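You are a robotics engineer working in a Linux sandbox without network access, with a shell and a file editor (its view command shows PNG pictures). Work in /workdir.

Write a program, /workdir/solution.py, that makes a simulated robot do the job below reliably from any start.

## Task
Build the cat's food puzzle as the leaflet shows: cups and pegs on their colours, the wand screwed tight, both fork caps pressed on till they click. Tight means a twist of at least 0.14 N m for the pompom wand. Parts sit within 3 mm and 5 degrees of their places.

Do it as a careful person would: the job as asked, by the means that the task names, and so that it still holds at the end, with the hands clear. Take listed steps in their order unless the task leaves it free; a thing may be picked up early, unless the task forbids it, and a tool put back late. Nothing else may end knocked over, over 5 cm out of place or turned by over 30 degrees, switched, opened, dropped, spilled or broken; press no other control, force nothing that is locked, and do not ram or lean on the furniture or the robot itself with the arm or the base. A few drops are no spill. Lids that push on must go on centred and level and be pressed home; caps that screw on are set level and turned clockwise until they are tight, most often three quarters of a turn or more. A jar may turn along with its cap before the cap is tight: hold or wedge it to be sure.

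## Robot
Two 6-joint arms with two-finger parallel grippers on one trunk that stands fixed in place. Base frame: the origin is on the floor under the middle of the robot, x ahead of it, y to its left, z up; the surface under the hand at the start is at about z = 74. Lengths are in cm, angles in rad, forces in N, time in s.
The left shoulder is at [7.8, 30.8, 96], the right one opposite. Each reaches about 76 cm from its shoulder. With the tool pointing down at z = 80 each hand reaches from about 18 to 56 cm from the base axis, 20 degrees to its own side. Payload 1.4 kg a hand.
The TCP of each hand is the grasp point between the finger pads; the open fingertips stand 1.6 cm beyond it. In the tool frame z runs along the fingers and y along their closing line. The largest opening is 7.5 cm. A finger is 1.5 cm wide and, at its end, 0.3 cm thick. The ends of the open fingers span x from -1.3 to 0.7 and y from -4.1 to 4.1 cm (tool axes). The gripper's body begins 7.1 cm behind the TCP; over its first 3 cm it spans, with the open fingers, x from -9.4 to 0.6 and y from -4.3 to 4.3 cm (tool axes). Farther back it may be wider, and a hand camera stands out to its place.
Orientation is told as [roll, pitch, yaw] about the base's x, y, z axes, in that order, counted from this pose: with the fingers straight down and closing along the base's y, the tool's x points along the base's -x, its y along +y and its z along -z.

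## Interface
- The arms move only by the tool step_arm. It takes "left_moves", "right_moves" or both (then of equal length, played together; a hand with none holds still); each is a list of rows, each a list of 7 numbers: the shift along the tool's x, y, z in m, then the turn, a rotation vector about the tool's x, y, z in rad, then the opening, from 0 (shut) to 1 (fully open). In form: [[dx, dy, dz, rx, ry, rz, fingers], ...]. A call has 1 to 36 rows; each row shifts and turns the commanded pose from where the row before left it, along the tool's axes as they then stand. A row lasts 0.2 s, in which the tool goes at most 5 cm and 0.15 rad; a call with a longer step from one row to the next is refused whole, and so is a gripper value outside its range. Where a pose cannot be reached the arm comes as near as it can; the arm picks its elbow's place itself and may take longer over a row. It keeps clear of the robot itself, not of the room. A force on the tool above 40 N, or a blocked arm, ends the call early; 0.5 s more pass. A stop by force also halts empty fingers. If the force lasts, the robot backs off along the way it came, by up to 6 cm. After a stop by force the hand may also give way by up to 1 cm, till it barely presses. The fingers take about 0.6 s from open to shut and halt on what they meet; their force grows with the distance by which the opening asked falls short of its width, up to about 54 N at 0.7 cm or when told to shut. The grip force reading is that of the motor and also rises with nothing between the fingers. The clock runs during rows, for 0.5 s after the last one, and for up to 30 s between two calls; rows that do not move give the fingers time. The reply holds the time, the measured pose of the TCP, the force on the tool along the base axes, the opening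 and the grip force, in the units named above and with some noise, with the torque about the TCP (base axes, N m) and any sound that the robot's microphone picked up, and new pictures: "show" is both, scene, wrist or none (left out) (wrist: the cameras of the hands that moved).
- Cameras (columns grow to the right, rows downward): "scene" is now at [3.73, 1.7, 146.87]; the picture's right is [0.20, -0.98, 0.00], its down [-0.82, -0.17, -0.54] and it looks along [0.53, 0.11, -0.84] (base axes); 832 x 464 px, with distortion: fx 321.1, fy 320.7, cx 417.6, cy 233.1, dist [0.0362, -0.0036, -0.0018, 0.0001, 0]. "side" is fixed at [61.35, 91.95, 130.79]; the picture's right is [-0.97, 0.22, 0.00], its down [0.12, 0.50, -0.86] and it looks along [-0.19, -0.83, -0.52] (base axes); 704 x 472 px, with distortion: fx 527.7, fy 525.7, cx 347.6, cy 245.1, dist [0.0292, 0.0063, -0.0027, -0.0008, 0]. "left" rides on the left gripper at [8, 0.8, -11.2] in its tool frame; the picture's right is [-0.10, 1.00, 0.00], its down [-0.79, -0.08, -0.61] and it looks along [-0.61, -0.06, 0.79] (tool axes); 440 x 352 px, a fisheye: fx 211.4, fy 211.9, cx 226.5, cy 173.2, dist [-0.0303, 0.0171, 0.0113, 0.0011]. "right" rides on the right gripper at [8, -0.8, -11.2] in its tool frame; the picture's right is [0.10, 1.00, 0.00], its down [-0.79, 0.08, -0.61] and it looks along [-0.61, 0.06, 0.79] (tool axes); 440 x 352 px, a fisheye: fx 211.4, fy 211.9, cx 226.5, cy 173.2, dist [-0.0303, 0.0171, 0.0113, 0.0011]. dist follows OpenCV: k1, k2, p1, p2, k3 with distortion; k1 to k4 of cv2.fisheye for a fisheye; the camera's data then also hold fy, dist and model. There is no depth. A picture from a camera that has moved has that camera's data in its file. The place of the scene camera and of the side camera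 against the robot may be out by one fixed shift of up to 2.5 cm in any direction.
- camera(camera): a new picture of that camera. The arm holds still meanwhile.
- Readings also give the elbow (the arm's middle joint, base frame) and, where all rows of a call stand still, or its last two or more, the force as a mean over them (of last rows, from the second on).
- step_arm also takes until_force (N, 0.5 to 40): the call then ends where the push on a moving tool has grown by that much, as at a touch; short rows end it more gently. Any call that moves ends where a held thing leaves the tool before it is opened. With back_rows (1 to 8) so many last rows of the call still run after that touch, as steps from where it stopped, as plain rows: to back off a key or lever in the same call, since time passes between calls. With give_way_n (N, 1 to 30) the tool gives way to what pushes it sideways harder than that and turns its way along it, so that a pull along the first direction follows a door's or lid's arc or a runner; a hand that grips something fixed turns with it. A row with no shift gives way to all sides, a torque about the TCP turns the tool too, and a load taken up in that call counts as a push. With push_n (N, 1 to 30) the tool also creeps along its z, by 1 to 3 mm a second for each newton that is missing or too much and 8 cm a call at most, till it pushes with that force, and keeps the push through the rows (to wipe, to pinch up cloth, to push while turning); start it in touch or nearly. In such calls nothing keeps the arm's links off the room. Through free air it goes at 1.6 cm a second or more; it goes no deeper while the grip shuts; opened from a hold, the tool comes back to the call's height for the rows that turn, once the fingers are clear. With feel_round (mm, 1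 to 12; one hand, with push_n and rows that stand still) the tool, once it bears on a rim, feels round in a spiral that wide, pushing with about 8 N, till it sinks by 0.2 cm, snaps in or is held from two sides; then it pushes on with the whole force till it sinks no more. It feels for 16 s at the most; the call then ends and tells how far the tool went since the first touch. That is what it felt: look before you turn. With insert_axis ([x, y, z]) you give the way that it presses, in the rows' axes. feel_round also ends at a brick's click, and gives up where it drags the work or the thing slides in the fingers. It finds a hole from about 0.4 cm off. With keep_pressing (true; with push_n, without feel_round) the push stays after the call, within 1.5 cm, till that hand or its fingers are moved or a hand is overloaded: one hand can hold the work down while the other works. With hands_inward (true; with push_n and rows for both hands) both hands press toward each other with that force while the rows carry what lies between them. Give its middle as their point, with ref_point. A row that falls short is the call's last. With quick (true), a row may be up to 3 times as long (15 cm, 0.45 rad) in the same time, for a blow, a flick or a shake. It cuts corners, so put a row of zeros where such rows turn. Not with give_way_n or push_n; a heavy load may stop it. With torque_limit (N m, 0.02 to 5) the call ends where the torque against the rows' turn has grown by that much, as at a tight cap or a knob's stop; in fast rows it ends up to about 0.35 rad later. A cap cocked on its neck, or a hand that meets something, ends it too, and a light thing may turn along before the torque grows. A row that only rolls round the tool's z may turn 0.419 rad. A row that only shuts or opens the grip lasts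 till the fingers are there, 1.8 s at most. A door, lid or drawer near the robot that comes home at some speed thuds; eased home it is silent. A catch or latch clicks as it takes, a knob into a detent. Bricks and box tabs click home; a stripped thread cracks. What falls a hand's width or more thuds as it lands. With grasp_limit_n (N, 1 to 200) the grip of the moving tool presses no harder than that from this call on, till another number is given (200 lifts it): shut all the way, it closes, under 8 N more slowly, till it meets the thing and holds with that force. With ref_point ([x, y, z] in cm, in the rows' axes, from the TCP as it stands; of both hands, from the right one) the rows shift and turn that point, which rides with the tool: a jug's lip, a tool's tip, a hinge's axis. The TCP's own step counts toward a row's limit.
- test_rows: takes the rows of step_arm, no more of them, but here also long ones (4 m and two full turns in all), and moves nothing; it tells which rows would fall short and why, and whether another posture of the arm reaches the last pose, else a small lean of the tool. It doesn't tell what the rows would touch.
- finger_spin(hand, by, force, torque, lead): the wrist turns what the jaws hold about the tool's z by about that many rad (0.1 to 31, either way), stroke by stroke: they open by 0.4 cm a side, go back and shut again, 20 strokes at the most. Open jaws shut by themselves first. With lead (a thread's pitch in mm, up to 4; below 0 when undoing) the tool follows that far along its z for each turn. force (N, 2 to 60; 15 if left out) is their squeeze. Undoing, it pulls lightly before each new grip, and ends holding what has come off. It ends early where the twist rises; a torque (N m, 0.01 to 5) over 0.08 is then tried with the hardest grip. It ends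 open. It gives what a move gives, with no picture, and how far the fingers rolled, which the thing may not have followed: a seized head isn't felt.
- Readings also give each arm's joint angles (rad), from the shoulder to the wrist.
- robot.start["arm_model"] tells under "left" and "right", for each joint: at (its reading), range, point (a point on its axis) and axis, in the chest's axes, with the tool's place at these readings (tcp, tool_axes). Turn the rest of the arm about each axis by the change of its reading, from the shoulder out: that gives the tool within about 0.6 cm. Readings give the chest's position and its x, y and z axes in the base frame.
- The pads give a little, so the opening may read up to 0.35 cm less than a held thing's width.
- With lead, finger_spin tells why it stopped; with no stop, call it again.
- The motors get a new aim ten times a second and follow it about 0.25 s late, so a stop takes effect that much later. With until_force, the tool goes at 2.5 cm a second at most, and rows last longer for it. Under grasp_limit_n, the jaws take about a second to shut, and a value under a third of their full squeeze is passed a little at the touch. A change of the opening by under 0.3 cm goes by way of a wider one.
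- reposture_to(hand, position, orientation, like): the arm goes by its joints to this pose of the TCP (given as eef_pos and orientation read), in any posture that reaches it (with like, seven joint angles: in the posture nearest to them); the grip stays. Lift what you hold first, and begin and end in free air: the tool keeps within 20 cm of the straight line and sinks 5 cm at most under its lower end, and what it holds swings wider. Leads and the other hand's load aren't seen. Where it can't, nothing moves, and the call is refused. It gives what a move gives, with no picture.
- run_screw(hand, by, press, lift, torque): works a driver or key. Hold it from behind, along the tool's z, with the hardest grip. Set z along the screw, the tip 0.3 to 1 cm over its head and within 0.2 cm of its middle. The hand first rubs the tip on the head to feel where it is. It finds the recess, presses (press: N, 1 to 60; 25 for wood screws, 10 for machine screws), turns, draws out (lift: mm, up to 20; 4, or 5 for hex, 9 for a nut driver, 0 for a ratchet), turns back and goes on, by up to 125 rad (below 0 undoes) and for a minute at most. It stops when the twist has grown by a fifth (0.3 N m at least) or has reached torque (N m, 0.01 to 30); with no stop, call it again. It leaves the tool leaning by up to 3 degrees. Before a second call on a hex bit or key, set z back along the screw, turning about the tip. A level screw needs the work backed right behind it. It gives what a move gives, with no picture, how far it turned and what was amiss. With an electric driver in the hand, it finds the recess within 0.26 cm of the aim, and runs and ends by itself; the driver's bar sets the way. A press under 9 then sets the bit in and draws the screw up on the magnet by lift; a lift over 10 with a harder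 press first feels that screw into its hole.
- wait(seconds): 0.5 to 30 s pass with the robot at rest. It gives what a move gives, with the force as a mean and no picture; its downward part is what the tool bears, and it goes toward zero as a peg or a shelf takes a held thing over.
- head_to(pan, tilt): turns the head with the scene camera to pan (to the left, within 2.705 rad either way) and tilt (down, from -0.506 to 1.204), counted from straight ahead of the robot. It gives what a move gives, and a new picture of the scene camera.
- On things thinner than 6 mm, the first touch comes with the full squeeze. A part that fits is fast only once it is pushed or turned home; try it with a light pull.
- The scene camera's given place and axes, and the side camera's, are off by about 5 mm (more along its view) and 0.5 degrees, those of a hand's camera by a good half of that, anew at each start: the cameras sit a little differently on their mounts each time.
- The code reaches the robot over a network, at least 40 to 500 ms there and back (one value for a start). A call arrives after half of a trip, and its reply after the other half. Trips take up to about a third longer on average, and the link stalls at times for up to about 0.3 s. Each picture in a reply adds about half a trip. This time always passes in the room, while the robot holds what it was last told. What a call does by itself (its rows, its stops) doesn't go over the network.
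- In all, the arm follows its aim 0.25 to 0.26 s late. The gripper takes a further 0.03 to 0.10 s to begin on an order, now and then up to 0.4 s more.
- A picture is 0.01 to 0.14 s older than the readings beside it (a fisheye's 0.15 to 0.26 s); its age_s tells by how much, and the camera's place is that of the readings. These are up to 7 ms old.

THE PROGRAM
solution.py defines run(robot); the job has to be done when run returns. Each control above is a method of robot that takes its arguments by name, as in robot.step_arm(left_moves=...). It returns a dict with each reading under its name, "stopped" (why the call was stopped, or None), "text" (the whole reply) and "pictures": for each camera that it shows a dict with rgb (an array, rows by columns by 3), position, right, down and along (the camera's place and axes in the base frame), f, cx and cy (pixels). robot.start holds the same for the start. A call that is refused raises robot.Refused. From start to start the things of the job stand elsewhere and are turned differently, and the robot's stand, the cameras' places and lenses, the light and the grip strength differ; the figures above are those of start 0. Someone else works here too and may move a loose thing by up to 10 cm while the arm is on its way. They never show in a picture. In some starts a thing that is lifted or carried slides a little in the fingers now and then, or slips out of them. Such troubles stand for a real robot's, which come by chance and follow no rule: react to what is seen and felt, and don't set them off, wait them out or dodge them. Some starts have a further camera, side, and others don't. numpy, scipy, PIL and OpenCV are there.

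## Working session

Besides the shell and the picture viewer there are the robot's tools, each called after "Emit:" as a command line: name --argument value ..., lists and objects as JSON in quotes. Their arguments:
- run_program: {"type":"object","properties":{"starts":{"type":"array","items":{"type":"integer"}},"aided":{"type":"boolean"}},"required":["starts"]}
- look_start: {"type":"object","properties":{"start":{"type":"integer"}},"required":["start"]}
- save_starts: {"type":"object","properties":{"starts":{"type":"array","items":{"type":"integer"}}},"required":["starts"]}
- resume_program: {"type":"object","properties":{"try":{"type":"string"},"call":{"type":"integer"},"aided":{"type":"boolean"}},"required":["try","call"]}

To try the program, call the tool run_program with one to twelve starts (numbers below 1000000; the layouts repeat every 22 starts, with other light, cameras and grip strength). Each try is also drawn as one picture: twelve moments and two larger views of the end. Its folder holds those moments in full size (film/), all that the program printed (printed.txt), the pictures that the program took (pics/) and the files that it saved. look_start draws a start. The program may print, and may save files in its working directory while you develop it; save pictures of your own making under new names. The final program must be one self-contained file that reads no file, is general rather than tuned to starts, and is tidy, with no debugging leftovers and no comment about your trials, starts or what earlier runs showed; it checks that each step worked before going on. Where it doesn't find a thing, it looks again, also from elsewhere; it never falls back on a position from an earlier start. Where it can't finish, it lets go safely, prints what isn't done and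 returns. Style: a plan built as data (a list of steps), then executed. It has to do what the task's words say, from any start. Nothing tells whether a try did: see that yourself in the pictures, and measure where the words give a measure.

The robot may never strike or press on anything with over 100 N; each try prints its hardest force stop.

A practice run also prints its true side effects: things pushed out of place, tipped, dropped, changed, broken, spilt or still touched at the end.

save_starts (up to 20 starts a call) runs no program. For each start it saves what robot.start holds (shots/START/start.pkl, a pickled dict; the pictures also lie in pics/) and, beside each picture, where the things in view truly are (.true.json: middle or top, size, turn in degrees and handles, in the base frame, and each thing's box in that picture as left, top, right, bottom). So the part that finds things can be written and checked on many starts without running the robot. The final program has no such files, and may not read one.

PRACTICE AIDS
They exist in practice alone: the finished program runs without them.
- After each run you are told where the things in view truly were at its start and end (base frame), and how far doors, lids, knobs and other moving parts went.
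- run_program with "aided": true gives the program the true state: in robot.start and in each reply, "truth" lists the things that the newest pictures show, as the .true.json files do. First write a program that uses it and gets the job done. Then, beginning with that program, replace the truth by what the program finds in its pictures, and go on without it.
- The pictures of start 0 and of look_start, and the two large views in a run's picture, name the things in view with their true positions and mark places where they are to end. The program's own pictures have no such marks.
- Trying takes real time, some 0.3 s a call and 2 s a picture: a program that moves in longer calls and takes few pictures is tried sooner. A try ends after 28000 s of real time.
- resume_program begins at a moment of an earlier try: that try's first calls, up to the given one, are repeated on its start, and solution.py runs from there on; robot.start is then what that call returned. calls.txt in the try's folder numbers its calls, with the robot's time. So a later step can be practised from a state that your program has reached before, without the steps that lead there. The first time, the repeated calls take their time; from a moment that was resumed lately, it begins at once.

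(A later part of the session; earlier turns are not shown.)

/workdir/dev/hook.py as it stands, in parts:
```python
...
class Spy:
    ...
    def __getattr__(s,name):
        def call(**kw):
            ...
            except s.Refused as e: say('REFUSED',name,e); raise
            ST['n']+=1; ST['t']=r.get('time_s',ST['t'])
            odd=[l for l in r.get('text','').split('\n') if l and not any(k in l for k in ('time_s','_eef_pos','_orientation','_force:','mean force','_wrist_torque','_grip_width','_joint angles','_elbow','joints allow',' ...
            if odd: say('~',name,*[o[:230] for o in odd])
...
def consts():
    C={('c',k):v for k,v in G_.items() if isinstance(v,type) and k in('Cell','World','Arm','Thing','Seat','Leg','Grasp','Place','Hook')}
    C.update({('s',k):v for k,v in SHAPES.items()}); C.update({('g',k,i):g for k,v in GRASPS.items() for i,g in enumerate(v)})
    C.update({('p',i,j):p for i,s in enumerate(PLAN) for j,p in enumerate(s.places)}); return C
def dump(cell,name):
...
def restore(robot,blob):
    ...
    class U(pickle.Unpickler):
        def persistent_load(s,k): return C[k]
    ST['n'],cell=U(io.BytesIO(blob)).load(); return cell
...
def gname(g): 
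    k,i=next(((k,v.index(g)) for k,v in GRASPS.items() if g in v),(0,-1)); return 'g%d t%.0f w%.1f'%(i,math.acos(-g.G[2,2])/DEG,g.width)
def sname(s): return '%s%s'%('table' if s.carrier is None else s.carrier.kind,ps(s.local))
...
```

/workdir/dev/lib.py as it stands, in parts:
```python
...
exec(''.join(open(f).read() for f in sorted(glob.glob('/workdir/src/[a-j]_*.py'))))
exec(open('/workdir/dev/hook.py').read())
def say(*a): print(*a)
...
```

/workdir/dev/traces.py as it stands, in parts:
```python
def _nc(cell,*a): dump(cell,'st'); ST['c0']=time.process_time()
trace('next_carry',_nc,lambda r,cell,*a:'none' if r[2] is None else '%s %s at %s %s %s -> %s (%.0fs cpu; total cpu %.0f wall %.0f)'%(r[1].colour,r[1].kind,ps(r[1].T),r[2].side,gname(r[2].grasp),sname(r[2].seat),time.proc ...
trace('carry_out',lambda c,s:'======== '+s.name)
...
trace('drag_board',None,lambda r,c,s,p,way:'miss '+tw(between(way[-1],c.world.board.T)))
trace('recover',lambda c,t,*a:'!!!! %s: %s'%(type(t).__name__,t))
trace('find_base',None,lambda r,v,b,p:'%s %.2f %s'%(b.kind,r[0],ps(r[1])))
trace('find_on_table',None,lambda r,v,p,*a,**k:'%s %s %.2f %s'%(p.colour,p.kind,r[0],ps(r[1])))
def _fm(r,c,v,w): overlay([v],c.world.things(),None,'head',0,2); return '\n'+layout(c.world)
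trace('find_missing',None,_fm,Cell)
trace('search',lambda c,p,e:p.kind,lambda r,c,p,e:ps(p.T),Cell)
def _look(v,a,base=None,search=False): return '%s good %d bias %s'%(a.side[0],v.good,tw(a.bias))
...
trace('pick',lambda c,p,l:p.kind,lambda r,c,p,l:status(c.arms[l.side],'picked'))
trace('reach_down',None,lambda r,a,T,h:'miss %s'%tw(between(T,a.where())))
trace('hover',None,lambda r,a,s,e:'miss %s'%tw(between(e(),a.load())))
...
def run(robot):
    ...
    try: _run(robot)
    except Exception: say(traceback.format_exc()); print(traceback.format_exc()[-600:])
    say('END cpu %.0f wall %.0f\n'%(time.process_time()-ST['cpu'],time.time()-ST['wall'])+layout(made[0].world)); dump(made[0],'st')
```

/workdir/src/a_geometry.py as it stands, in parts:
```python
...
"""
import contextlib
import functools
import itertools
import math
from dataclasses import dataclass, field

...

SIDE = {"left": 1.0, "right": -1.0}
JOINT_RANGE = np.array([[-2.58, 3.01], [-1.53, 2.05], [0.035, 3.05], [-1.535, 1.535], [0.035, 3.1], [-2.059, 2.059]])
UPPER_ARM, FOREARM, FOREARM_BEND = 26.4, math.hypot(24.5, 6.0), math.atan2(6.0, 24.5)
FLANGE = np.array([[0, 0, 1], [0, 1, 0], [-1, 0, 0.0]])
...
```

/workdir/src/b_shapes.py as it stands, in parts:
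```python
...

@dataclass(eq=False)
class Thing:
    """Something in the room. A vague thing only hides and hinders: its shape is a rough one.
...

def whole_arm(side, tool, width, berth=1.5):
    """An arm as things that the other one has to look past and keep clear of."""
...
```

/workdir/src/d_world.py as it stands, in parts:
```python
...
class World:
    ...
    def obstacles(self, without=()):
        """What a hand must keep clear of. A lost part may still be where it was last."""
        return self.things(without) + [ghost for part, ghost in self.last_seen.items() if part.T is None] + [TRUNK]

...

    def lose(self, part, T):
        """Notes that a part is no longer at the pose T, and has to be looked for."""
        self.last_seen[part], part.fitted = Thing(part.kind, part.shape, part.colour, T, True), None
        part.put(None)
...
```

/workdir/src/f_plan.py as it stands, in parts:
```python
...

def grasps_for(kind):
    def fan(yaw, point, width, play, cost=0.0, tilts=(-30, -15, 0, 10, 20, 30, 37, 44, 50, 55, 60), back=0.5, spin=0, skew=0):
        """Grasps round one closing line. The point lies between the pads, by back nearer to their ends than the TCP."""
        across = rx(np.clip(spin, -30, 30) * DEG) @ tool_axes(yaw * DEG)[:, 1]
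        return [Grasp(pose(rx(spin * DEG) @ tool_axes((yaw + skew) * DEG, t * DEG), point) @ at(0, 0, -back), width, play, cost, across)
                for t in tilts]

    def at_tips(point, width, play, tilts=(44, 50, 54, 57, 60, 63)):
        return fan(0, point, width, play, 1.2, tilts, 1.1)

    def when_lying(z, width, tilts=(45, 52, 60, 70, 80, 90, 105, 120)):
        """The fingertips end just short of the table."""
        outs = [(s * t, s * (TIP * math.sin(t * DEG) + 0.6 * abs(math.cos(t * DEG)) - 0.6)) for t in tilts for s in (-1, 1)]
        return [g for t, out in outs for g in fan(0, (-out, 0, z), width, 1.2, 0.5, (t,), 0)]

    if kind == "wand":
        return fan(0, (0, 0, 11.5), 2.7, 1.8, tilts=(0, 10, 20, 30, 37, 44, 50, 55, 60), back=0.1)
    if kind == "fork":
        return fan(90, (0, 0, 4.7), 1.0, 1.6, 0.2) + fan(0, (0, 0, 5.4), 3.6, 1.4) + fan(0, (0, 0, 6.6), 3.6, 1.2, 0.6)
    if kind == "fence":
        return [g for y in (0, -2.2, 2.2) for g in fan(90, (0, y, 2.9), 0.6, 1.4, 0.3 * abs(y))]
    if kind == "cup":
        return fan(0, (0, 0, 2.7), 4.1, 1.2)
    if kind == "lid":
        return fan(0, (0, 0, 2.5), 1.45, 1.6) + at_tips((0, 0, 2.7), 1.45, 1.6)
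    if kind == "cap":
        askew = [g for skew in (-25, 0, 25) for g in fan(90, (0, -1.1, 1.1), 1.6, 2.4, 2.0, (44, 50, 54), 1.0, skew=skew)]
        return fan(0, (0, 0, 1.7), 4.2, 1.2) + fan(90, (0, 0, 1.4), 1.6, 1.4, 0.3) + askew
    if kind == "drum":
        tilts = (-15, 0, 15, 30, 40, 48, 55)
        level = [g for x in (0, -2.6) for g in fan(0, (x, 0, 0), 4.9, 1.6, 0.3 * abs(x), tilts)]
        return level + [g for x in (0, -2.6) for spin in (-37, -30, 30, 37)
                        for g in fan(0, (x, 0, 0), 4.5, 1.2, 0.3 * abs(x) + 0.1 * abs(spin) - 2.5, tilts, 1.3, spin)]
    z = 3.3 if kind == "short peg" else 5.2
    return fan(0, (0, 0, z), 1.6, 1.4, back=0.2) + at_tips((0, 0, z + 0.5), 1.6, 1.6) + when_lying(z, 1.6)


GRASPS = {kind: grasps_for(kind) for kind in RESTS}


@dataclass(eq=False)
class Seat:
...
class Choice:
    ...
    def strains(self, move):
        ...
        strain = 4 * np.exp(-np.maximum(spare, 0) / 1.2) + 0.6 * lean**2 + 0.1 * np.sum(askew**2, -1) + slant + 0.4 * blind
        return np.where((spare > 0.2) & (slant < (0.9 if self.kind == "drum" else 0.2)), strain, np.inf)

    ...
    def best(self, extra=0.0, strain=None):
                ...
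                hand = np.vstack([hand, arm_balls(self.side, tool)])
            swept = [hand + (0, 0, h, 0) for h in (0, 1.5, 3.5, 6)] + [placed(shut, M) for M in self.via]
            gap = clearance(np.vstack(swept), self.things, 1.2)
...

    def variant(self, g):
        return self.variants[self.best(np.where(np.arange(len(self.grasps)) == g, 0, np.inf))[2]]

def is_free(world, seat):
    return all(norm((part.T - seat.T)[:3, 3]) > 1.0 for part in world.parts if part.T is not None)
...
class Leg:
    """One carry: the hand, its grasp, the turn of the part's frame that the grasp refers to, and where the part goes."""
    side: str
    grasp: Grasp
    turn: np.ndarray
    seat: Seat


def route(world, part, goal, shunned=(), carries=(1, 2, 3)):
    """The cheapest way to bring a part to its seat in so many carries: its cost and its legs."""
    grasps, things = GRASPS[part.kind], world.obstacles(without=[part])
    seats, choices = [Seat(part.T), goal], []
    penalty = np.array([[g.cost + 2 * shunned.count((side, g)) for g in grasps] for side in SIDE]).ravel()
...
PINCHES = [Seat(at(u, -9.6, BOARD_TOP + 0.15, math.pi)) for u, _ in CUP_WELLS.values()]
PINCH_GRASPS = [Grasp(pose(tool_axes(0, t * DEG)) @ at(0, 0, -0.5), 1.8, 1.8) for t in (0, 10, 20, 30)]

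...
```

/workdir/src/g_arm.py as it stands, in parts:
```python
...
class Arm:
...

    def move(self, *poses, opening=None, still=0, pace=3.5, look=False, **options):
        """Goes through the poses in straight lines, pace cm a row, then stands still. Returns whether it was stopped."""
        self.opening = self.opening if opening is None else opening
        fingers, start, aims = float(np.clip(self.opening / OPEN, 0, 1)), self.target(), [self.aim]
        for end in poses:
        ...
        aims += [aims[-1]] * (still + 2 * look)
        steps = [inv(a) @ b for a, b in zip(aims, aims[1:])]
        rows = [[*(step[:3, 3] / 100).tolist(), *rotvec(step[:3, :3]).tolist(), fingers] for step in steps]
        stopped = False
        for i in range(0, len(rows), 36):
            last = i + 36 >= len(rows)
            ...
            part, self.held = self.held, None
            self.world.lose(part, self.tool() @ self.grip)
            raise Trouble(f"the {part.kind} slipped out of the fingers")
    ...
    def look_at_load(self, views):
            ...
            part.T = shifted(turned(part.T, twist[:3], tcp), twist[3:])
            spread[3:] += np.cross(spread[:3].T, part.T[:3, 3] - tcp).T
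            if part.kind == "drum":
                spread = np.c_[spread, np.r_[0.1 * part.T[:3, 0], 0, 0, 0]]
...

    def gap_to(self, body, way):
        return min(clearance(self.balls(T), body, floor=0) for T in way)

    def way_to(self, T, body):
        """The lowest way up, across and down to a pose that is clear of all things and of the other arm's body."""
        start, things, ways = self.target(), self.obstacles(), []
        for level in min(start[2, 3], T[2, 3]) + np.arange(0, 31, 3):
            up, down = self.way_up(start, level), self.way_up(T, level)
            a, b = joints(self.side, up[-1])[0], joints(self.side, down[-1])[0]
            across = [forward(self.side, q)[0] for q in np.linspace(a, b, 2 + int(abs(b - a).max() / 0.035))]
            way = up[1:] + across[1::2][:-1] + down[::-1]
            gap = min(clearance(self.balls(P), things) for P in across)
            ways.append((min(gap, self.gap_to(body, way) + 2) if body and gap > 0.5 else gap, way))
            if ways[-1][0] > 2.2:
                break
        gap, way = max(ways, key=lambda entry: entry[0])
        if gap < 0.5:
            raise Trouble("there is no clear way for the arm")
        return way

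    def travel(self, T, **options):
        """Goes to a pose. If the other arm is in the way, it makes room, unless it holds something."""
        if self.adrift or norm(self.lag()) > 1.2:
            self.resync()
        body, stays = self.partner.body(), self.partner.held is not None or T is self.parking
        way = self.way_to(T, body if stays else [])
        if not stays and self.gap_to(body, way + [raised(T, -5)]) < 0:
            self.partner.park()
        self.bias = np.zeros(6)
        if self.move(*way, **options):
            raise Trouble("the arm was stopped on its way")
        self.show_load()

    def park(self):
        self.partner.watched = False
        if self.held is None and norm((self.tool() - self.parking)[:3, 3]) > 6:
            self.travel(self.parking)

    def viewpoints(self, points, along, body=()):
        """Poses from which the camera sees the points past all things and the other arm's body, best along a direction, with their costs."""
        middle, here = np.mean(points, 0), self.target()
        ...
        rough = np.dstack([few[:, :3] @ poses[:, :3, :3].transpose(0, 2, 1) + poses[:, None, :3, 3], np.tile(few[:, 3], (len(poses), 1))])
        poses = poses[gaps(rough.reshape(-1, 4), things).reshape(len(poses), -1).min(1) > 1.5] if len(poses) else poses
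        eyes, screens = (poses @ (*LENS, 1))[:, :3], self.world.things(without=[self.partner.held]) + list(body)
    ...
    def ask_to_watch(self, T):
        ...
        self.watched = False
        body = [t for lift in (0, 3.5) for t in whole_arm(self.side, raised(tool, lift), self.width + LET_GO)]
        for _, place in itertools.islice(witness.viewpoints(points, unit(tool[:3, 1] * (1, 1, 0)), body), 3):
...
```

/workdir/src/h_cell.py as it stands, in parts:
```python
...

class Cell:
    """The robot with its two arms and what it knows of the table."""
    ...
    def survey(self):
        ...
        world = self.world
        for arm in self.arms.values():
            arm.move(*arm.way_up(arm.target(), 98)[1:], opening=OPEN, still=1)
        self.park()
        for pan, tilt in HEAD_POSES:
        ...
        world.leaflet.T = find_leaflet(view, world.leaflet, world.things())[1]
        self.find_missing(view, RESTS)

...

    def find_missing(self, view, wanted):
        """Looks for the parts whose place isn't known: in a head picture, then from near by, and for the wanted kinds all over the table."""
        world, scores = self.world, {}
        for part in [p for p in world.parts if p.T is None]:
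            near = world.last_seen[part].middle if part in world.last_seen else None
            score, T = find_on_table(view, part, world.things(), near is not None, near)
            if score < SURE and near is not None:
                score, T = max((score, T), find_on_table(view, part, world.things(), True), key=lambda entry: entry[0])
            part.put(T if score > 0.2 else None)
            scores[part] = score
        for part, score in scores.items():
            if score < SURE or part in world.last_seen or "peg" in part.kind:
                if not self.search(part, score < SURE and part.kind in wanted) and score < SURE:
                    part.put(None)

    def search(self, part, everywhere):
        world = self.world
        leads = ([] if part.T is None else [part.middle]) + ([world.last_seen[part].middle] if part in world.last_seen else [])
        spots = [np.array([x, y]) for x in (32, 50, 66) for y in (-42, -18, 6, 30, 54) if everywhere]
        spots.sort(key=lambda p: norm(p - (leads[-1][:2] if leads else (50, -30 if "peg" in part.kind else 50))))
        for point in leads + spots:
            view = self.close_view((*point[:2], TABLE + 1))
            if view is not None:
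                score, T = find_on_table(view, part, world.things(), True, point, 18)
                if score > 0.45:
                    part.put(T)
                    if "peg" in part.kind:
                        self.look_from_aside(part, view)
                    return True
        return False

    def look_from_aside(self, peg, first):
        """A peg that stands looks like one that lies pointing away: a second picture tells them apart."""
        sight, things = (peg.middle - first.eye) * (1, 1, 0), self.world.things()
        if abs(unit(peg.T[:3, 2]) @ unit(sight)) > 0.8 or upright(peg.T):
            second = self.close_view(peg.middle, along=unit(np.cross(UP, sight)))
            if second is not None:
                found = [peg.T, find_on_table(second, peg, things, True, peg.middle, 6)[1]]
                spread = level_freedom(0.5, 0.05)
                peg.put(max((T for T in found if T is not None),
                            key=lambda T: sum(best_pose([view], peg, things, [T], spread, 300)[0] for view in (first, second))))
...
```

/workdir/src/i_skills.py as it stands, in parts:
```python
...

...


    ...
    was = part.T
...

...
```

```bash
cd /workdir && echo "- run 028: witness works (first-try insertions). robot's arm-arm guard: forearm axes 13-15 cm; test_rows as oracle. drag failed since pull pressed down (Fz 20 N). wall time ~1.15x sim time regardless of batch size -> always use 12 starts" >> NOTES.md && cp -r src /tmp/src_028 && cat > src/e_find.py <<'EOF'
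# ----------------------------------------------------------------------------- finding things

ROUND = ("wand", "short peg", "tall peg", "cup", "lid")
CELL = 0.3
AREA = np.stack(np.meshgrid(np.arange(17, 86, CELL), np.arange(-64, 76, CELL), indexing="ij"), -1)
LEVELS = TABLE + np.array([0, HOLDER_TOP, BOARD_TOP])


def upright(T):
    return T[2, 2] > 0.95


def standing(kind, x, y, yaw=0.0):
    return at(x, y, TABLE - SHAPES[kind].corners[:, 2].min(), yaw)


def blobs(view, colour, radius, height, things):
    """Points at a height over the table where a patch of this colour and about this radius shows that the things don't explain.

    Each comes with its strength, the strongest first."""
    points = np.dstack([AREA, np.full(AREA.shape[:2], TABLE + height)])
    pixels = view.project(points)
    tones = view.sample(pixels, view.tones, cv2.INTER_LINEAR)
    shown = (view.shows(pixels) & ((points - view.eye) @ view.T[:3, 2] > 0))[::2, ::2]
    things, hit, due = things + view.hands, np.full(shown.shape, -1), np.zeros(shown.shape + (3,))
    _, hit[shown], due[shown] = cast(view.eye, unit(points[::2, ::2][shown] - view.eye), things, 0.6)
    bare = shown & (hit < 0) & (abs(AREA[::2, ::2] - (50, 8)) < (26, 52)).all(-1)
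    if not bare.any():
        return []
    light, wanted = np.median((tones[::2, ::2] - tone(due))[bare], 0), tone(np.array(COLOURS[colour])) - tone(due)
    blind = ~shown | (np.linalg.norm(wanted, axis=-1) < 0.15) | np.array([t.vague or t.kind == "leaflet" for t in things] + [False])[hit]
    blind = cv2.dilate(np.uint8(blind), np.ones((3, 3)))
    due, wanted, blind = (cv2.resize(a, tones.shape[1::-1], interpolation=cv2.INTER_NEAREST) for a in (tone(due), wanted, blind))
    seen = tones - light - due
    along = np.sum(seen * unit(wanted), -1)
    like = np.clip(along / (np.linalg.norm(wanted, axis=-1) + 1e-6), 0, 1) * np.clip(along / (np.linalg.norm(seen, axis=-1) + 0.02), 0, 1) ** 6
    like = np.float32(like * (blind == 0))
    stands_out = cv2.GaussianBlur(like, (0, 0), 0.6 * radius / CELL) - cv2.GaussianBlur(like, (0, 0), 1.3 * radius / CELL)
    peaks = (stands_out == cv2.dilate(stands_out, np.ones((9, 9)))) & (stands_out > 0.02)
    return sorted(zip(stands_out[peaks], points[peaks]), key=lambda entry: -entry[0])


def mark_of(part):
    """What a part is spotted by: a colour, the radius of its patch, and the patch's middle on the part."""
    if part.kind == "wand":
        return "pink", 1.4, part.shape.solids[-1].middle
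    return part.colour, min(2.6, 0.7 * part.shape.radius), part.shape.middle


def sightings(view, part, things, near=None, within=np.inf):
    """Points on the table, the board or the holder where a part may be, with their strengths. Those near a given point come first."""
    things, found = [t for t in things if t is not part], []
    for strength, point in blobs(view, *mark_of(part)[:2], 1.2, things)[:25]:
        ray = unit(point - view.eye)
        ground = view.eye + ray * cast(view.eye, ray[None], [t for t in things if t.kind in World.SLOTS])[0][0]
        point = view.on_level(view.project(point), ground[2] + 1.2)
        off = 0.0 if near is None else norm((point - near)[:2])
        if off < within and np.hypot(point[0] - 6, abs(point[1]) - 30) < 84:
            found.append((strength / (1 + off / 25), point))
    return sorted(found, key=lambda entry: -entry[0])


def pivoted(spread, lever):
    """Twists of a pose that turn it about the point which lies by lever behind its origin."""
    return np.r_[spread[:3], spread[3:] + np.cross(spread[:3].T, lever).T]


def best_pose(views, thing, things, guesses, spread, tries=60, keep=3, pivot=np.zeros(3)):
    """Tries out guesses of a thing's pose, each within its spread, and fits the likeliest. Returns the best score and pose."""
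    probe, rough, fitted = Thing(thing.kind, thing.shape, thing.colour), [], [(0.0, None)]
    things = [t for t in things if t is not thing]
    for guess in guesses:
        probe.T, about = guess, apply(guess, pivot)
        weights, score = seek([outline(view, probe, things) for view in views], about, spread, tries, 3)
        twist = spread @ weights
        rough.append((score, shifted(turned(guess, twist[:3], about), twist[3:])))
    for _, probe.T in sorted(rough, key=lambda entry: -entry[0])[:keep]:
        fit(views, probe, things, pivoted(spread, -probe.T[:3, :3] @ pivot), (3, 2))
        fitted.append((shown_well(views, probe, things), probe.T))
    return max(fitted, key=lambda entry: entry[0])


def find_standing(view, part, things, near=None, within=14.0):
    """Looks for a part that stands on the table. Returns the best score and pose."""
    found, height = [(0.0, None)], apply(standing(part.kind, 0, 0), mark_of(part)[2])[2]
    for _, point in sightings(view, part, things, near, np.inf if near is None else within)[:5]:
        place = view.on_level(view.project(point), height)[:2]
        guesses = [standing(part.kind, *place, k * math.pi / 8) for k in range(1 if part.kind in ROUND else 8)]
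        found.append(best_pose([view], part, things, guesses, level_freedom(0.22 * part.shape.radius, 0.15), keep=4))
        if found[-1][0] > 0.65:
            break
    return max(found, key=lambda entry: entry[0])


def tumbles(kind):
    """Ways in which a part may have come to lie."""
    if kind in ROUND:
        leans = [ry(a * DEG) for a in range(0, 181, 30)]
    else:
        ups = [up for up in itertools.product((-1, 0, 1), repeat=3) if up[:2] > (0, 0)]
        leans = [np.eye(3), DOWN] + [rot(aligning(np.array(up), UP)) for up in ups]
    return [rz(yaw * DEG) @ R for R in leans for yaw in range(0, 360 if abs(R[2, 2]) < 0.99 else 1 if kind in ROUND else 180, 30)]


def come_to_rest(shape, T):
    """A measured pose, made level and set on the ground if it nearly is so."""
    axis = T[:3, abs(T[2, :3]).argmax()] * np.sign(T[2, abs(T[2, :3]).argmax()])
    if angle(axis, UP) < 7 * DEG:
        T = turned(T, aligning(axis, UP), apply(T, shape.middle))
    above = apply(T, shape.corners)[:, 2].min() - LEVELS
    return raised(T, -above[abs(above).argmin()]) if abs(above).min() < 0.4 or above[0] < 0 else T


def find_fallen(views, points, part, things):
    """Looks for a part in any pose, in two pictures that show it at these points. Returns the best score and pose."""
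    across = [np.eye(3) - np.outer(ray, ray) for ray in (unit(point - view.eye) for view, point in zip(views, points))]
    middle = np.linalg.solve(sum(across) + 0.02 * np.eye(3), sum(A @ view.eye for A, view in zip(across, views)) + 0.02 * points[0])
    mark, size = mark_of(part)[2], 0.15 + 0.1 * part.shape.radius
    things = [t for t in things if t is not part and norm(t.middle - middle) < t.shape.radius + 14]
    guesses = [pose(R, middle - R @ mark) for R in tumbles(part.kind)]
    guesses = [raised(T, max(0, TABLE - apply(T, part.shape.corners)[:, 2].min())) for T in guesses]
    spread = np.diag([0.14] * 3 + [size] * 3)
    score, T = best_pose(views, part, things, guesses, spread, 150, 12, mark)
    if T is not None:
        flips = [T @ turned(np.eye(4), math.pi * axis, part.shape.middle) for axis in np.r_[np.zeros((1, 3)), np.eye(3)[:2]]]
        score, T = max((score, T), best_pose(views, part, things, flips, spread / 2, 600, 3, mark), key=lambda entry: entry[0])
    return score, None if T is None else come_to_rest(part.shape, T)


def find_base(view, base, parts):
    """Looks for the board or the holder, with the larger parts that stand on it. Returns the best score and pose."""
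    solids = base.shape.solids + [Solid(apply(p.local, p.shape.solids[0].corners), p.colour) for p in parts
                                  if p.carrier is base and p.kind in ("fence", "fork", "drum", "cup")]
    probe, found, view = Thing(base.kind, Shape(solids, base.shape.patches), base.colour), [(0.0, None)], copy.copy(view)
    places, view.hands = [point[:2] for _, point in blobs(view, base.colour, 9, 2, []) if abs(point[1]) < 60], []
    for place in places[:6]:
        guesses = [at(*place, TABLE, yaw) for yaw in np.arange(0, 2 * math.pi, 12 * DEG)]
        spread = np.c_[level_freedom(2, 0.07)[:, :3], np.r_[0, 0, 0, 1.5 * unit(guesses[0][:3, 3] - view.eye)]]
        score, T = best_pose([view], probe, [], guesses, spread, 150)
        if T is not None:
            guesses = [at(T[0, 3], T[1, 3], TABLE, heading(T) + k * math.pi / 2) for k in range(4)]
            found += [(score, T), best_pose([view], probe, [], guesses, spread * [1, 2, 2, 1], 2000)]
        if max(score for score, _ in found) > 0.65:
            break
    score, T = max(found, key=lambda entry: entry[0])
    return score, None if T is None else at(T[0, 3], T[1, 3], TABLE, heading(T))


def find_leaflet(view, leaflet, things):
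    guesses = [at(x, y, TABLE) for x in range(58, 86, 6) for y in range(-24, 41, 8)]
    return best_pose([view], leaflet, things, guesses, level_freedom(3, 0.1), 150)


EOF
cat > /tmp/e4.py <<'EOF'
exec(open('dev/ed.py').read())
sub('a','import contextlib\n','import contextlib\nimport copy\n')
sub('a','from dataclasses import dataclass, field','from dataclasses import dataclass')
sub('a','SIDE = {"left": 1.0, "right": -1.0}\n','SIDE = {"left": 1.0, "right": -1.0}\nOTHER = {"left": "right", "right": "left"}\n')
span('b','def whole_arm',None,'''def whole_hand(tool, width, berth):
    return gripper(tool, width, berth=berth) + [Thing("wrist", WRIST, "robot", tool, True, 1.7 * berth)]


def whole_arm(side, tool, width, berth=1.5):
    """An arm as things that the other one has to look past and keep clear of."""
    _, elbow, wrist = forward(side, joints(side, tool)[0])
    limbs = [Thing("limb", LIMB, "robot", pose(rot(aligning(UP, end - elbow)), elbow), True, 4.0) for end in (arm_base(side), wrist)]
    return whole_hand(tool, width, berth) + limbs


''')
span('f','def grasps_for(kind):','@dataclass(eq=False)\nclass Seat','''def fan(yaw, point, width, play, cost=0.0, tilts=(-30, -15, 0, 10, 20, 30, 37, 44, 50, 55, 60), back=0.5, spin=0, skew=0):
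    """Grasps round one closing line. The point lies between the pads, by back nearer to their ends than the TCP."""
    across = rx(np.clip(spin, -30, 30) * DEG) @ tool_axes(yaw * DEG)[:, 1]
    return [Grasp(pose(rx(spin * DEG) @ tool_axes((yaw + skew) * DEG, t * DEG), point) @ at(0, 0, -back), width, play, cost, across)
            for t in tilts]


def grasps_for(kind):
    """The grasps for a part that stands upright."""
    def at_tips(point, width, play, back):
        return fan(0, point, width, play, 1.2 + 8 * (back - 1.1), (44, 50, 54, 57, 60, 63, 66), back)

    if kind == "wand":
        return fan(0, (0, 0, 11.5), 2.7, 1.8, tilts=(0, 10, 20, 30, 37, 44, 50, 55, 60), back=0.1)
    if kind == "fork":
        return fan(90, (0, 0, 4.7), 1.0, 1.6, 0.2) + fan(0, (0, 0, 5.4), 3.6, 1.4) + fan(0, (0, 0, 6.6), 3.6, 1.2, 0.6)
    if kind == "fence":
        return [g for y in (0, -2.2, 2.2) for g in fan(90, (0, y, 2.9), 0.6, 1.4, 0.3 * abs(y))]
    if kind == "cup":
        return fan(0, (0, 0, 2.7), 4.1, 1.2)
    if kind == "lid":
        return fan(0, (0, 0, 2.5), 1.45, 1.6) + at_tips((0, 0, 2.7), 1.45, 1.6, 1.1)
    if kind == "cap":
        askew = [g for skew in (-25, 0, 25) for g in fan(90, (0, -1.1, 1.1), 1.6, 2.4, 2.0, (44, 50, 54), 1.0, skew=skew)]
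        return fan(0, (0, 0, 1.7), 4.2, 1.2) + fan(90, (0, 0, 1.4), 1.6, 1.4, 0.3) + askew
    if kind == "drum":
        tilts = (-15, 0, 15, 30, 40, 48, 55)
        level = [g for x in (0, -2.6) for g in fan(0, (x, 0, 0), 4.9, 1.6, 0.3 * abs(x), tilts)]
        return level + [g for x in (0, -2.6) for spin in (-37, -30, 30, 37)
                        for g in fan(0, (x, 0, 0), 4.5, 1.2, 0.3 * abs(x) + 0.1 * abs(spin) - 2.5, tilts, 1.3, spin)]
    z = 3.3 if kind == "short peg" else 5.2
    return fan(0, (0, 0, z), 1.6, 1.4, back=0.2) + [g for back in (1.1, 1.35) for g in at_tips((0, 0, z + 0.6), 1.6, 1.6, back)]


def rescues_for(kind):
    """The further grasps for a part that has fallen."""
    def sideways(z, width, below, cost=0.5):
        """For a part that lies: the fingertips end so far below its middle."""
        outs = [(s * t, s * (TIP * math.sin(t * DEG) + 0.6 * abs(math.cos(t * DEG)) - below))
                for t in (45, 52, 60, 75, 90, 105, 120, 135) for s in (-1, 1)]
        return [g for t, out in outs for g in fan(0, (-out, 0, z), width, 1.4, cost, (t,), 0)]

    def tipped(grasps, turn):
        M = turned(np.eye(4), np.array(turn) * DEG, SHAPES[kind].middle)
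        return [Grasp(M @ g.G, g.width, g.play, g.cost + 0.3, M[:3, :3] @ g.across) for g in grasps]

    if kind == "wand":
        return sideways(4.5, 0.82, 1.0) + sideways(7.5, 0.82, 1.0, 1.0)
    if kind == "fork":
        return sideways(2.0, 3.6, 0.3) + sideways(4.7, 3.6, 0.3) + tipped(sideways(2.0, 1.0, 1.3) + sideways(4.5, 1.0, 1.3), (0, 0, 90))
    if kind == "fence":
        edgewise = [g for z in (-0.6, 2.2, 5.0) for g in sideways(z, 4.0, 0.15)]
        return tipped(edgewise, (90, 0, 0)) + tipped(grasps_for(kind), (0, 180, 0))
    if kind == "cup":
        return sideways(2.2, 4.1, 0.9) + sideways(0.8, 4.1, 0.9) + tipped(grasps_for(kind), (0, 180, 0))
    if kind == "lid":
        return fan(0, (0, 0, 0.87), 4.5, 1.4, 0.5, range(60, 301, 15), 0.7)
    if kind == "cap":
        flat = fan(0, (0, 0, 1.7), 4.2, 1.2) + fan(90, (0, 0, 1.4), 1.6, 1.4, 0.3)
        return [g for turn in (90, 180, 270) for g in tipped(flat, (0, turn, 0))] + tipped(sideways(0.75, 1.6, 0.0), (0, 0, 90))
    if kind == "drum":
        return []
    height = SHAPES[kind].corners[:, 2].max()
    return sideways(height - 1.2, 1.6, 0.6) + sideways(1.8, 1.6, 0.6) + tipped(fan(0, (0, 0, height - 1.9), 1.6, 1.4), (0, 180, 0))


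KINDS = [kind for kind in SHAPES if kind not in ("board", "holder", "leaflet")]
GRASPS = {kind: grasps_for(kind) for kind in KINDS}
RESCUES = {kind: rescues_for(kind) for kind in KINDS}


def way_out(tool):
    """The steepest direction in which open fingers can leave a part without brushing it."""
    return unit(UP - tool[:3, 1] * tool[2, 1])


''')
sub('f','''        return np.where((spare > 0.2) & (slant < (0.9 if self.kind == "drum" else 0.2)), strain, np.inf)''','''        return np.where((spare > 0.1) & (slant < 0.9), strain, np.inf)''')
sub('f','swept = [hand + (0, 0, h, 0) for h in (0, 1.5, 3.5, 6)]','swept = [hand + (*h * way_out(tool), 0) for h in (0, 1.5, 3.5, 6)]')
sub('f','''    def variant(self, g):''','''    def ranked(self, extra):
        """The cost and the indices of each grasp's best way, the cheapest first."""
        extra = np.array(extra, float)
        while np.isfinite((found := self.best(extra))[0]):
            yield found
            extra[found[1]] = np.inf

    def variant(self, g):''')
span('f','def is_free(','@dataclass\nclass Leg','''def is_free(world, seat, part):
    """Whether a part has room at a seat."""
    corners = apply(seat.T, part.shape.corners)
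    others = [p for p in world.parts if p is not part and p.T is not None]
    loose = [p for p in others if p.carrier is None and not upright(p.T)]
    return all(norm((p.T - seat.T)[:3, 3]) > 1.0 for p in others) and clearance(np.c_[corners, np.zeros(len(corners))], loose, floor=0) > 0


def free_spots(world, part):
    """Free places on the table, well apart, each with the room that is left round a part there."""
    spots = np.array([(x, y, TABLE + 1) for x in range(27, 62, 3) for y in range(-42, 52, 3)], float)
    rooms = np.min([t.shape.distance(apply(inv(t.T), spots)) for t in world.things(without=[part])], 0) - min(part.shape.radius, 5.5)
    taken = []
    for i in np.argsort(abs(spots[:, 1]) - 5 * np.minimum(rooms, 4)):
        if rooms[i] > 1.5 and all(norm(spots[i, :2] - p) > 8 for p, _ in taken) and len(taken) < 16:
            taken.append((spots[i, :2], rooms[i]))
    return taken


def resting_places(world, part):
    """Where a part can be put down on its way: free holes and slots, and free parts of the table."""
    seats = [Seat(T, world.holder, HOLDER_TOP - T[2, 3], 1.0) for T in HOLDER_PLACES.get(part.kind.replace("short", "tall"), ())]
    if "peg" in part.kind:
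        seats += [Seat(at(*p, SUNK), world.board, 1.2, 1.0) for holes in PEG_HOLES.values() for p in holes]
    if part.kind in ("fork", "fence"):
        seats += [Seat(at(*p, SUNK), world.board, 1.2, 1.0) for p in (FORK_SLOTS if part.kind == "fork" else FENCE_SLOTS)]
    topples, yaws = part.kind in SLENDER, (0,) if part.kind in ROUND else range(0, 180, 30)
    return [seat for seat in seats if is_free(world, seat, part)] + [
        Seat(standing(part.kind, *spot, yaw * DEG), cost=1.0 + 4 * topples + 3 / free) for spot, free in free_spots(world, part) for yaw in yaws]


@functools.cache
def meeting_poses(side):
    """Poses in which a hand may hold out a part for the other."""
    samples = np.random.default_rng(0).uniform((28, -10, 87, -0.6, 0, -2), (48, 10, 100, 2.0, 1.9, 2), (2500, 6))
    poses = np.array([pose(tool_axes(-SIDE[side] * yaw, tilt) @ rz(roll), (x, y, z)) for x, y, z, yaw, tilt, roll in samples])
    return poses[np.minimum(room(side, poses, np.zeros(6)), room(side, poses @ at(0, 0, -5), np.zeros(6))) > 3]


@dataclass
class Meeting:
    """A hand-over: the part's pose, the grasp of the hand that takes it with the turn that it refers to, and where the part goes next."""
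    T: np.ndarray
    grasp: Grasp
    turn: np.ndarray
    seat: Seat


def place_to_meet(world, part, side, hold, tool, width):
    """Where one hand can hold out a part for the other to take it with the tool at this pose on it: the cost and the part's pose."""
    other, things = OTHER[side], world.obstacles(without=[part])
    givers = meeting_poses(side)
    takers = givers @ inv(hold.G) @ tool
    spare = np.min([room(other, takers @ at(0, 0, -back), world.errors(other)[:6]) for back in (0, 6)], 0)
    apart = np.linalg.norm(((givers - takers) @ (-4.4, 0, -24, 1))[:, :2], axis=1)
    costs = 3 * np.exp(-spare / 3) + 0.04 * (givers[:, 2, 3] - 87) + 3 * np.exp(-(apart - 14) / 5)
    for i in np.argsort(np.where(spare > 1.5, costs, np.inf))[:min(12, np.sum(spare > 1.5))]:
        giver = np.r_[placed(hand_balls(side, round(hold.width + 1.5, 1)), givers[i]), arm_balls(side, givers[i])]
        taker = np.r_[placed(hand_balls(other, round(width, 1)), takers[i]), arm_balls(other, takers[i])]
        limbs = [whole_arm(s, T, width)[-2:] for s, T in ((other, takers[i]), (side, givers[i]))]
        if clearance(np.r_[giver, taker], things, 3.5) > 3 and min(clearance(giver, limbs[0]), clearance(taker, limbs[1])) > 0.5:
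            return costs[i], givers[i] @ inv(hold.G)
    return np.inf, None


def best_meeting(world, part, side, holds, seats):
    """The cheapest hand-over from a hand with one of the holds, each a cost and a grasp, on the way to one of the seats.

    Returns the cost, the hold's grasp and the meeting."""
    other, grasps, things, best = OTHER[side], GRASPS[part.kind], world.obstacles(without=[part]), (np.inf, None, None)
    takes = [(cost + seat.cost, grasps[g], seat) for seat in seats
             for cost, g, _ in itertools.islice(Choice(world, other, part.kind, seat, grasps, things).ranked([g.cost for g in grasps]), 14)]
    takes = {grasp: (cost, grasp, seat) for cost, grasp, seat in sorted(takes, key=lambda entry: -entry[0])}.values()
    for (first, hold), (second, grasp, seat) in sorted(itertools.product(holds, takes), key=lambda pair: pair[0][0] + pair[1][0]):
        if first + second + 0.8 > best[0]:
            break
        width = grasp.width + grasp.play + 0.6
        giver = whole_hand(hold.G, hold.width, 0.0)
        leaving = [t for back in (0, 2.5) for t in whole_hand(hold.G @ at(0, 0, -back), hold.width + 1.2, 0.0)]
        for turn in symmetries(part.kind, np.eye(4))[::3 if part.kind in ROUND else 1]:
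            tool = turn @ grasp.G
            gap = clearance(placed(hand_balls(other, round(grasp.width, 1)), tool), leaving, 1.2, -np.inf)
            if gap > 0.25:
                coming = np.vstack([placed(hand_balls(other, round(width, 1)), tool @ at(0, 0, -back)) for back in (0, 2.5, 5)])
                gap = min(gap, clearance(coming, giver, 1.2, -np.inf))
            if gap > 0.25 and first + second + 3 * math.exp(-gap / 0.4) < best[0]:
                cost, T = place_to_meet(world, part, side, hold, tool, width)
                best = min(best, (first + second + 3 * math.exp(-gap / 0.4) + cost, hold, Meeting(T, grasp, turn, seat)), key=lambda entry: entry[0])
    return best


''')
sub('f','''    """One carry: the hand, its grasp, the turn of the part's frame that the grasp refers to, and where the part goes."""
    side: str
    grasp: Grasp
    turn: np.ndarray
    seat: Seat
''','''    """One carry: the hand, its grasp, the turn of the part's frame that the grasp refers to, where the part goes and whether it changes hands."""
    side: str
    grasp: Grasp
    turn: np.ndarray
    seat: Seat
    handed: bool = False


def grasps_of(part):
    return GRASPS[part.kind] + ([] if upright(part.T) else RESCUES[part.kind])


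def route_by_hand_over(world, part, goal, shunned):
    """The cheapest way to bring a part to its seat, or else to a resting place, with a change of hands: its cost and its leg."""
    grasps, things, holds, best = grasps_of(part), world.obstacles(without=[part]), {}, (np.inf, [])
    for side in SIDE:
        choice = Choice(world, side, part.kind, Seat(part.T), grasps, things)
        ways = itertools.islice(choice.ranked([g.cost + 2 * shunned.count((side, g)) for g in grasps]), 14)
        holds[side] = {grasps[g]: (cost, inv(part.T) @ choice.variants[s]) for cost, g, s in ways}
    for fee, seats in ((4.0, lambda: [goal]), (7.0, lambda: [] if upright(part.T) else resting_places(world, part)[:24])):
        for side in SIDE:
            if holds[side] and fee + 2 < best[0]:
                cost, grasp, meeting = best_meeting(world, part, side, [(c, g) for g, (c, _) in holds[side].items()], seats())
                if fee + cost < best[0]:
                    best = (fee + cost, [Leg(side, grasp, holds[side][grasp][1], meeting.seat, True)])
    return best
''')
sub('f','grasps, things = GRASPS[part.kind], world.obstacles(without=[part])\n    seats, choices','grasps, things = grasps_of(part), world.obstacles(without=[part])\n    seats, choices')
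sub('f','for t in (0, 10, 20, 30)]','for t in (0, 10, 20, 30)]')
# arm
sub('g','''        steps = [inv(a) @ b for a, b in zip(aims, aims[1:])]
        rows = [[*(step[:3, 3] / 100).tolist(), *rotvec(step[:3, :3]).tolist(), fingers] for step in steps]
        stopped = False
''','''        rows, stopped = self.rows(aims), False
''')
sub('g','''        fingers, start, aims = float(np.clip(self.opening / OPEN, 0, 1)), self.target(), [self.aim]''','''        start, aims = self.target(), [self.aim]''')
sub('g','''    def move(self, *poses''','''    def rows(self, aims):
        steps, fingers = [inv(a) @ b for a, b in zip(aims, aims[1:])], float(np.clip(self.opening / OPEN, 0, 1))
        return [[*(step[:3, 3] / 100).tolist(), *rotvec(step[:3, :3]).tolist(), fingers] for step in steps]

    def allowed(self, way):
        """Whether the robot itself finds a way clear."""
        aims = [self.aim] + [self.order(T) for T in way[::-1][::1 + len(way) // 36][::-1]]
        return "fall short" not in self.robot.test_rows(**{self.side + "_moves": self.rows(aims)})["text"]

    def move(self, *poses''')
sub('g','''            spread[3:] += np.cross(spread[:3].T, part.T[:3, 3] - tcp).T
''','''            spread = pivoted(spread, part.T[:3, 3] - tcp)
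''')
span('g','    def gap_to(','    def viewpoints(','''    def gap_to(self, body, way):
        return min(clearance(self.balls(T), body, 4.0, 0) for T in way)

    def ways_to(self, T, body):
        """Ways up, across and down to a pose that are clear of all things and of the other arm's body, low and roomy ones first."""
        start, things, cramped = self.target(), self.obstacles(), []
        allowance = max(0.0, 1.0 - self.gap_to(body, [start, T]))
        for swing, level in itertools.product((0, 0.35) if body else (0,), min(start[2, 3], T[2, 3]) + np.arange(0, 31, 3)):
            up, down = self.way_up(start, level), self.way_up(T, level)
            a, b = joints(self.side, up[-1])[0], joints(self.side, down[-1])[0]
            a_out, b_out = (np.r_[min(q[0], max(a[0], b[0]) - swing), q[1:]] if swing else q for q in (a, b))
            across = [forward(self.side, q)[0] for p, r in ((a, a_out), (a_out, b_out), (b_out, b))
                      for q in np.linspace(p, r, 1 + int(abs(r - p).max() / 0.035))[1:]] or [down[-1]]
            way = up[1:] + across[1::2][:-1] + down[::-1]
            gap = min(clearance(self.balls(P), things) for P in across)
            if body and gap > 0.5:
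                gap = min(gap, self.gap_to(body, way) + allowance + 1.3)
            if gap > 2.2:
                yield way
            elif gap > 0.5:
                cramped.append((gap, way))
        yield from (way for _, way in sorted(cramped, key=lambda entry: -entry[0]))

    def travel(self, T, **options):
        """Goes to a pose. If the other arm is in the way, it makes room, unless it holds something."""
        if self.adrift or norm(self.lag()) > 1.2:
            self.resync()
        stays = self.partner.held is not None or T is self.parking
        for way in itertools.islice(self.ways_to(T, self.partner.body() if stays else []), 4):
            if not stays and self.gap_to(self.partner.body(), way + [raised(T, -5)]) < 2:
                self.partner.park()
            if self.gap_to(self.partner.body() + [TRUNK], way) > 2.5 or self.allowed(way):
                self.bias = np.zeros(6)
                if self.move(*way, **options):
                    raise Trouble("the arm was stopped on its way")
                return self.show_load()
        raise Trouble("there is no clear way for the arm")

    def park(self, first=True):
        """Takes an empty hand out of the way. If the other is in its way, that one goes first."""
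        self.partner.watched = False
        if self.held is None and norm((self.tool() - self.parking)[:3, 3]) > 6:
            try:
                self.travel(self.parking)
            except Trouble:
                if not first:
                    raise
                self.partner.park(False)
                self.travel(self.parking)

''')
sub('g','gaps(rough.reshape(-1, 4), things).reshape','gaps(rough.reshape(-1, 4), things, floor=TABLE + 3).reshape')
sub('g','for lift in (0, 3.5) for t in whole_arm(self.side, raised(tool, lift), self.width + LET_GO)]','for lift in (-1, 5) for t in whole_arm(self.side, raised(tool, lift), self.width + LET_GO)]')
sub('d','''        """What a hand must keep clear of. A lost part may still be where it was last."""
        return self.things(without) + [ghost for part, ghost in self.last_seen.items() if part.T is None] + [TRUNK]''','''        """What a hand must keep clear of. A lost part may still be where it was last, until it has been looked for."""
        return self.things(without) + [ghost for part, ghost in self.last_seen.items() if part.T is None and ghost.vague] + [TRUNK]''')
sub('d','''    def lose(self, part, T):
        """Notes that a part is no longer at the pose T, and has to be looked for."""
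        self.last_seen[part], part.fitted = Thing(part.kind, part.shape, part.colour, T, True), None''','''    def lose(self, part, T, fell=False):
        """Notes that a part is no longer at the pose T, and has to be looked for."""
        self.last_seen[part], part.fitted = Thing(part.kind, part.shape, part.colour, T, not fell), None''')
sub('g','self.world.lose(part, self.tool() @ self.grip)','self.world.lose(part, self.tool() @ self.grip, fell=True)')
# cell
sub('h','self.find_missing(view, RESTS)','self.find_missing(view, KINDS)')
span('h','    def find_missing',None,'''    def find_missing(self, view, wanted):
        """Looks for the parts whose place isn't known: in a head picture, then from near by, and for the wanted kinds all over the table."""
        world, unsure = self.world, []
        for part in [p for p in world.parts if p.T is None]:
            score, T = (0.0, None) if part in world.last_seen else find_standing(view, part, world.things())
            part.put(T if score > 0.2 else None)
            unsure += [part] * (score < SURE)
        for part in unsure:
            if part.T is not None:
                world.lose(part, part.T)
            if part.kind in wanted or part in world.last_seen and world.last_seen[part].vague:
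                self.search(part, view, part.kind in wanted)

    def search(self, part, view, everywhere):
        """Examines what looks like a lost part: in a head picture, round its last place, and then all over the table."""
        world, tried, best = self.world, [], (0.3, None)
        last = world.last_seen[part].middle if part in world.last_seen else None
        spots = [np.array([x, y]) for x in (28, 46, 64) for y in (-44, -24, -4, 16, 36, 56) if everywhere]
        spots.sort(key=lambda p: norm(p - ((50, 0) if last is None else last[:2])))
        views = (self.close_view((*spot[:2], TABLE + 2)) for spot in ([] if last is None else [last]) + spots)
        for view in itertools.chain([view], filter(None, views)):
            for strength, point in sightings(view, part, world.things(), last)[:2]:
                if strength > 0.07 and best[0] < SURE and all(norm(point - p) > 3.5 for p in tried):
                    tried.append(point)
                    best = max(best, self.examine(part, point), key=lambda entry: entry[0])
            if best[0] >= SURE or len(tried) > 7:
                break
        part.put(best[1])
        if part in world.last_seen:
            world.last_seen[part].vague = False

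    def examine(self, part, point):
        """Looks at a place from above and from the side for a part in any pose. Returns the best score and pose."""
        views, points, along = [], [], UP
        for within in (6.0, 4.0):
            view = self.close_view(point, along=along)
            seen = [] if view is None else sightings(view, part, self.world.things(), point, within + part.shape.radius / 2)
            if not seen or seen[0][0] < 0.04:
                break
            point, along = seen[0][1], unit(np.cross(UP, point - view.eye))
            views.append(view)
            points.append(point)
        return find_fallen(views, points, part, self.world.things()) if views else (0.0, None)

    def review(self, wanted=()):
        """Parks the arms and looks whether the loose parts are still in their places."""
        world = self.world
        self.park()
        view = self.head_view(*HEAD_POSES[0])
        for part in world.parts:
            if part.T is not None and part.carrier is None and all(part is not arm.held for arm in self.arms.values()):
                if len(outline(view, part, world.things()).points) > 12 and part.shape.corners.size:
                    if best_pose([view], part, world.things(), [part.T], level_freedom(0.5, 0.03), 200)[0] < 0.2:
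                        world.lose(part, part.T)
        self.find_missing(view, wanted)

    def inspect(self):
        """Looks at the board from all round. A part that doesn't show in its place is examined, and looked for if it has left it."""
        world, board = self.world, self.world.board
        corners = [(-9, -6), (-8, 5), (9, 6), (10, -5)]
        views = [self.close_view(apply(board.T, (u, v, BOARD_TOP + 3)), board, unit(board.T[:3, :3] @ (u, 2 * v, 16))) for u, v in corners]
        for part in [p for p in world.parts if p.fitted and p.kind in FEET]:
            near = sorted(filter(None, views), key=lambda view: -len(outline(view, part, world.things()).points))[:2]
            if not still_there(world, near, part):
                closer = [self.close_view(part.middle, board, along) for along in (UP, board.T[:3, 0], board.T[:3, 1])]
                if not still_there(world, list(filter(None, closer)), part):
                    world.lose(part, part.T)


''')
sub('h',' and part.shape.corners.size:',':')
sub('h','''        for arm in self.arms.values():
            self.calibrate(arm)
''','''        for arm in self.arms.values():
            self.calibrate(arm)
''')
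# skills
span('i','def headroom','def gripped','''def headroom(part, tool):
    """How far the hand must withdraw from a grasp for the fingertips to be well above the part."""
    return max(2.0, (apply(part.T, part.shape.corners) - tool[:3, 3]).dot(way_out(tool)).max() + 1.7) + 1.0


def spot(world, view, part):
    """Finds a part anew in a picture from just above it."""
    was, turns = part.T, part.kind not in ROUND or not upright(part.T)
    spread = level_freedom(0.7, 0.12 * turns, 0.15) if part.carrier is None else level_freedom(0.05, 0.005 * turns)
    score, T = best_pose([view], part, world.things(), [was], spread, 400, pivot=part.shape.middle)
    if score < (0.35 if part.carrier is None else 0.15):
        score, T = find_standing(view, part, world.things(), was[:3, 3]) if upright(was) else (0, None)
        if score < 0.65:
            world.lose(part, was)
            raise Trouble(f"the {part.kind} is not where it was")
        part.put(T)
        raise Changed(f"the {part.kind} lies elsewhere")
    part.put(T, part.carrier)
    moved = between(was, T)
    if norm(moved[3:]) > 1.0 or norm(moved[:3]) > 12 * DEG:
        raise Changed(f"the {part.kind} lies a little otherwise")


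''')
span('i','def reach_down','def hover','''def reach_in(arm, T, back):
    """Brings the open fingers round something, starting so far back."""
    arm.move(nudged(arm.target(), between(arm.where(), shifted(T, back))), pace=2.0)
    arm.settle(shifted(T, back), 0.15)
    if arm.move(nudged(arm.target(), between(arm.where(), T)), pace=0.6, until_force=11):
        arm.move(shifted(arm.target(), back), pace=1.0)
        raise Trouble("the fingers met something on their way")
    arm.settle(T, 0.12)


def shut_on(arm, part, grasp, turn):
    """Shuts the fingers on a part; returns whether they hold it as they should."""
    arm.move(opening=0, still=1, grasp_limit_n=SQUEEZE.get(part.kind, FULL_SQUEEZE))
    if not max(0.3, grasp.width - 0.85) < arm.width < grasp.width + 0.5:
        arm.move(opening=grasp.width + grasp.play, still=2)
        return False
    tool = arm.where()
    arm.held, arm.watched, arm.grip = part, False, inv(tool) @ gripped(tool, part.T @ turn, grasp.across) @ inv(turn)
    arm.show_load()
    return True


def pick(cell, part, leg):
    world, arm, grasp = cell.world, cell.arms[leg.side], leg.grasp
    G = leg.turn @ grasp.G
    cell.shunned.append((arm.side, grasp))
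    back = headroom(part, part.T @ G) * way_out(part.T @ G)
    above = shifted(part.T @ G, back)
    above = arm.way_up(above, above[2, 3] + part.middle[2] + 8 - apply(above, LENS)[2])[-1]
    arm.travel(above, opening=grasp.width + grasp.play, look=True)
    views = [arm.look(part.carrier, search=True)]
    spot(world, views[0], part)
    reach_in(arm, part.T @ G, back)
    views.append(arm.look())
    loose = 1.0 if part.carrier is None else 0.25
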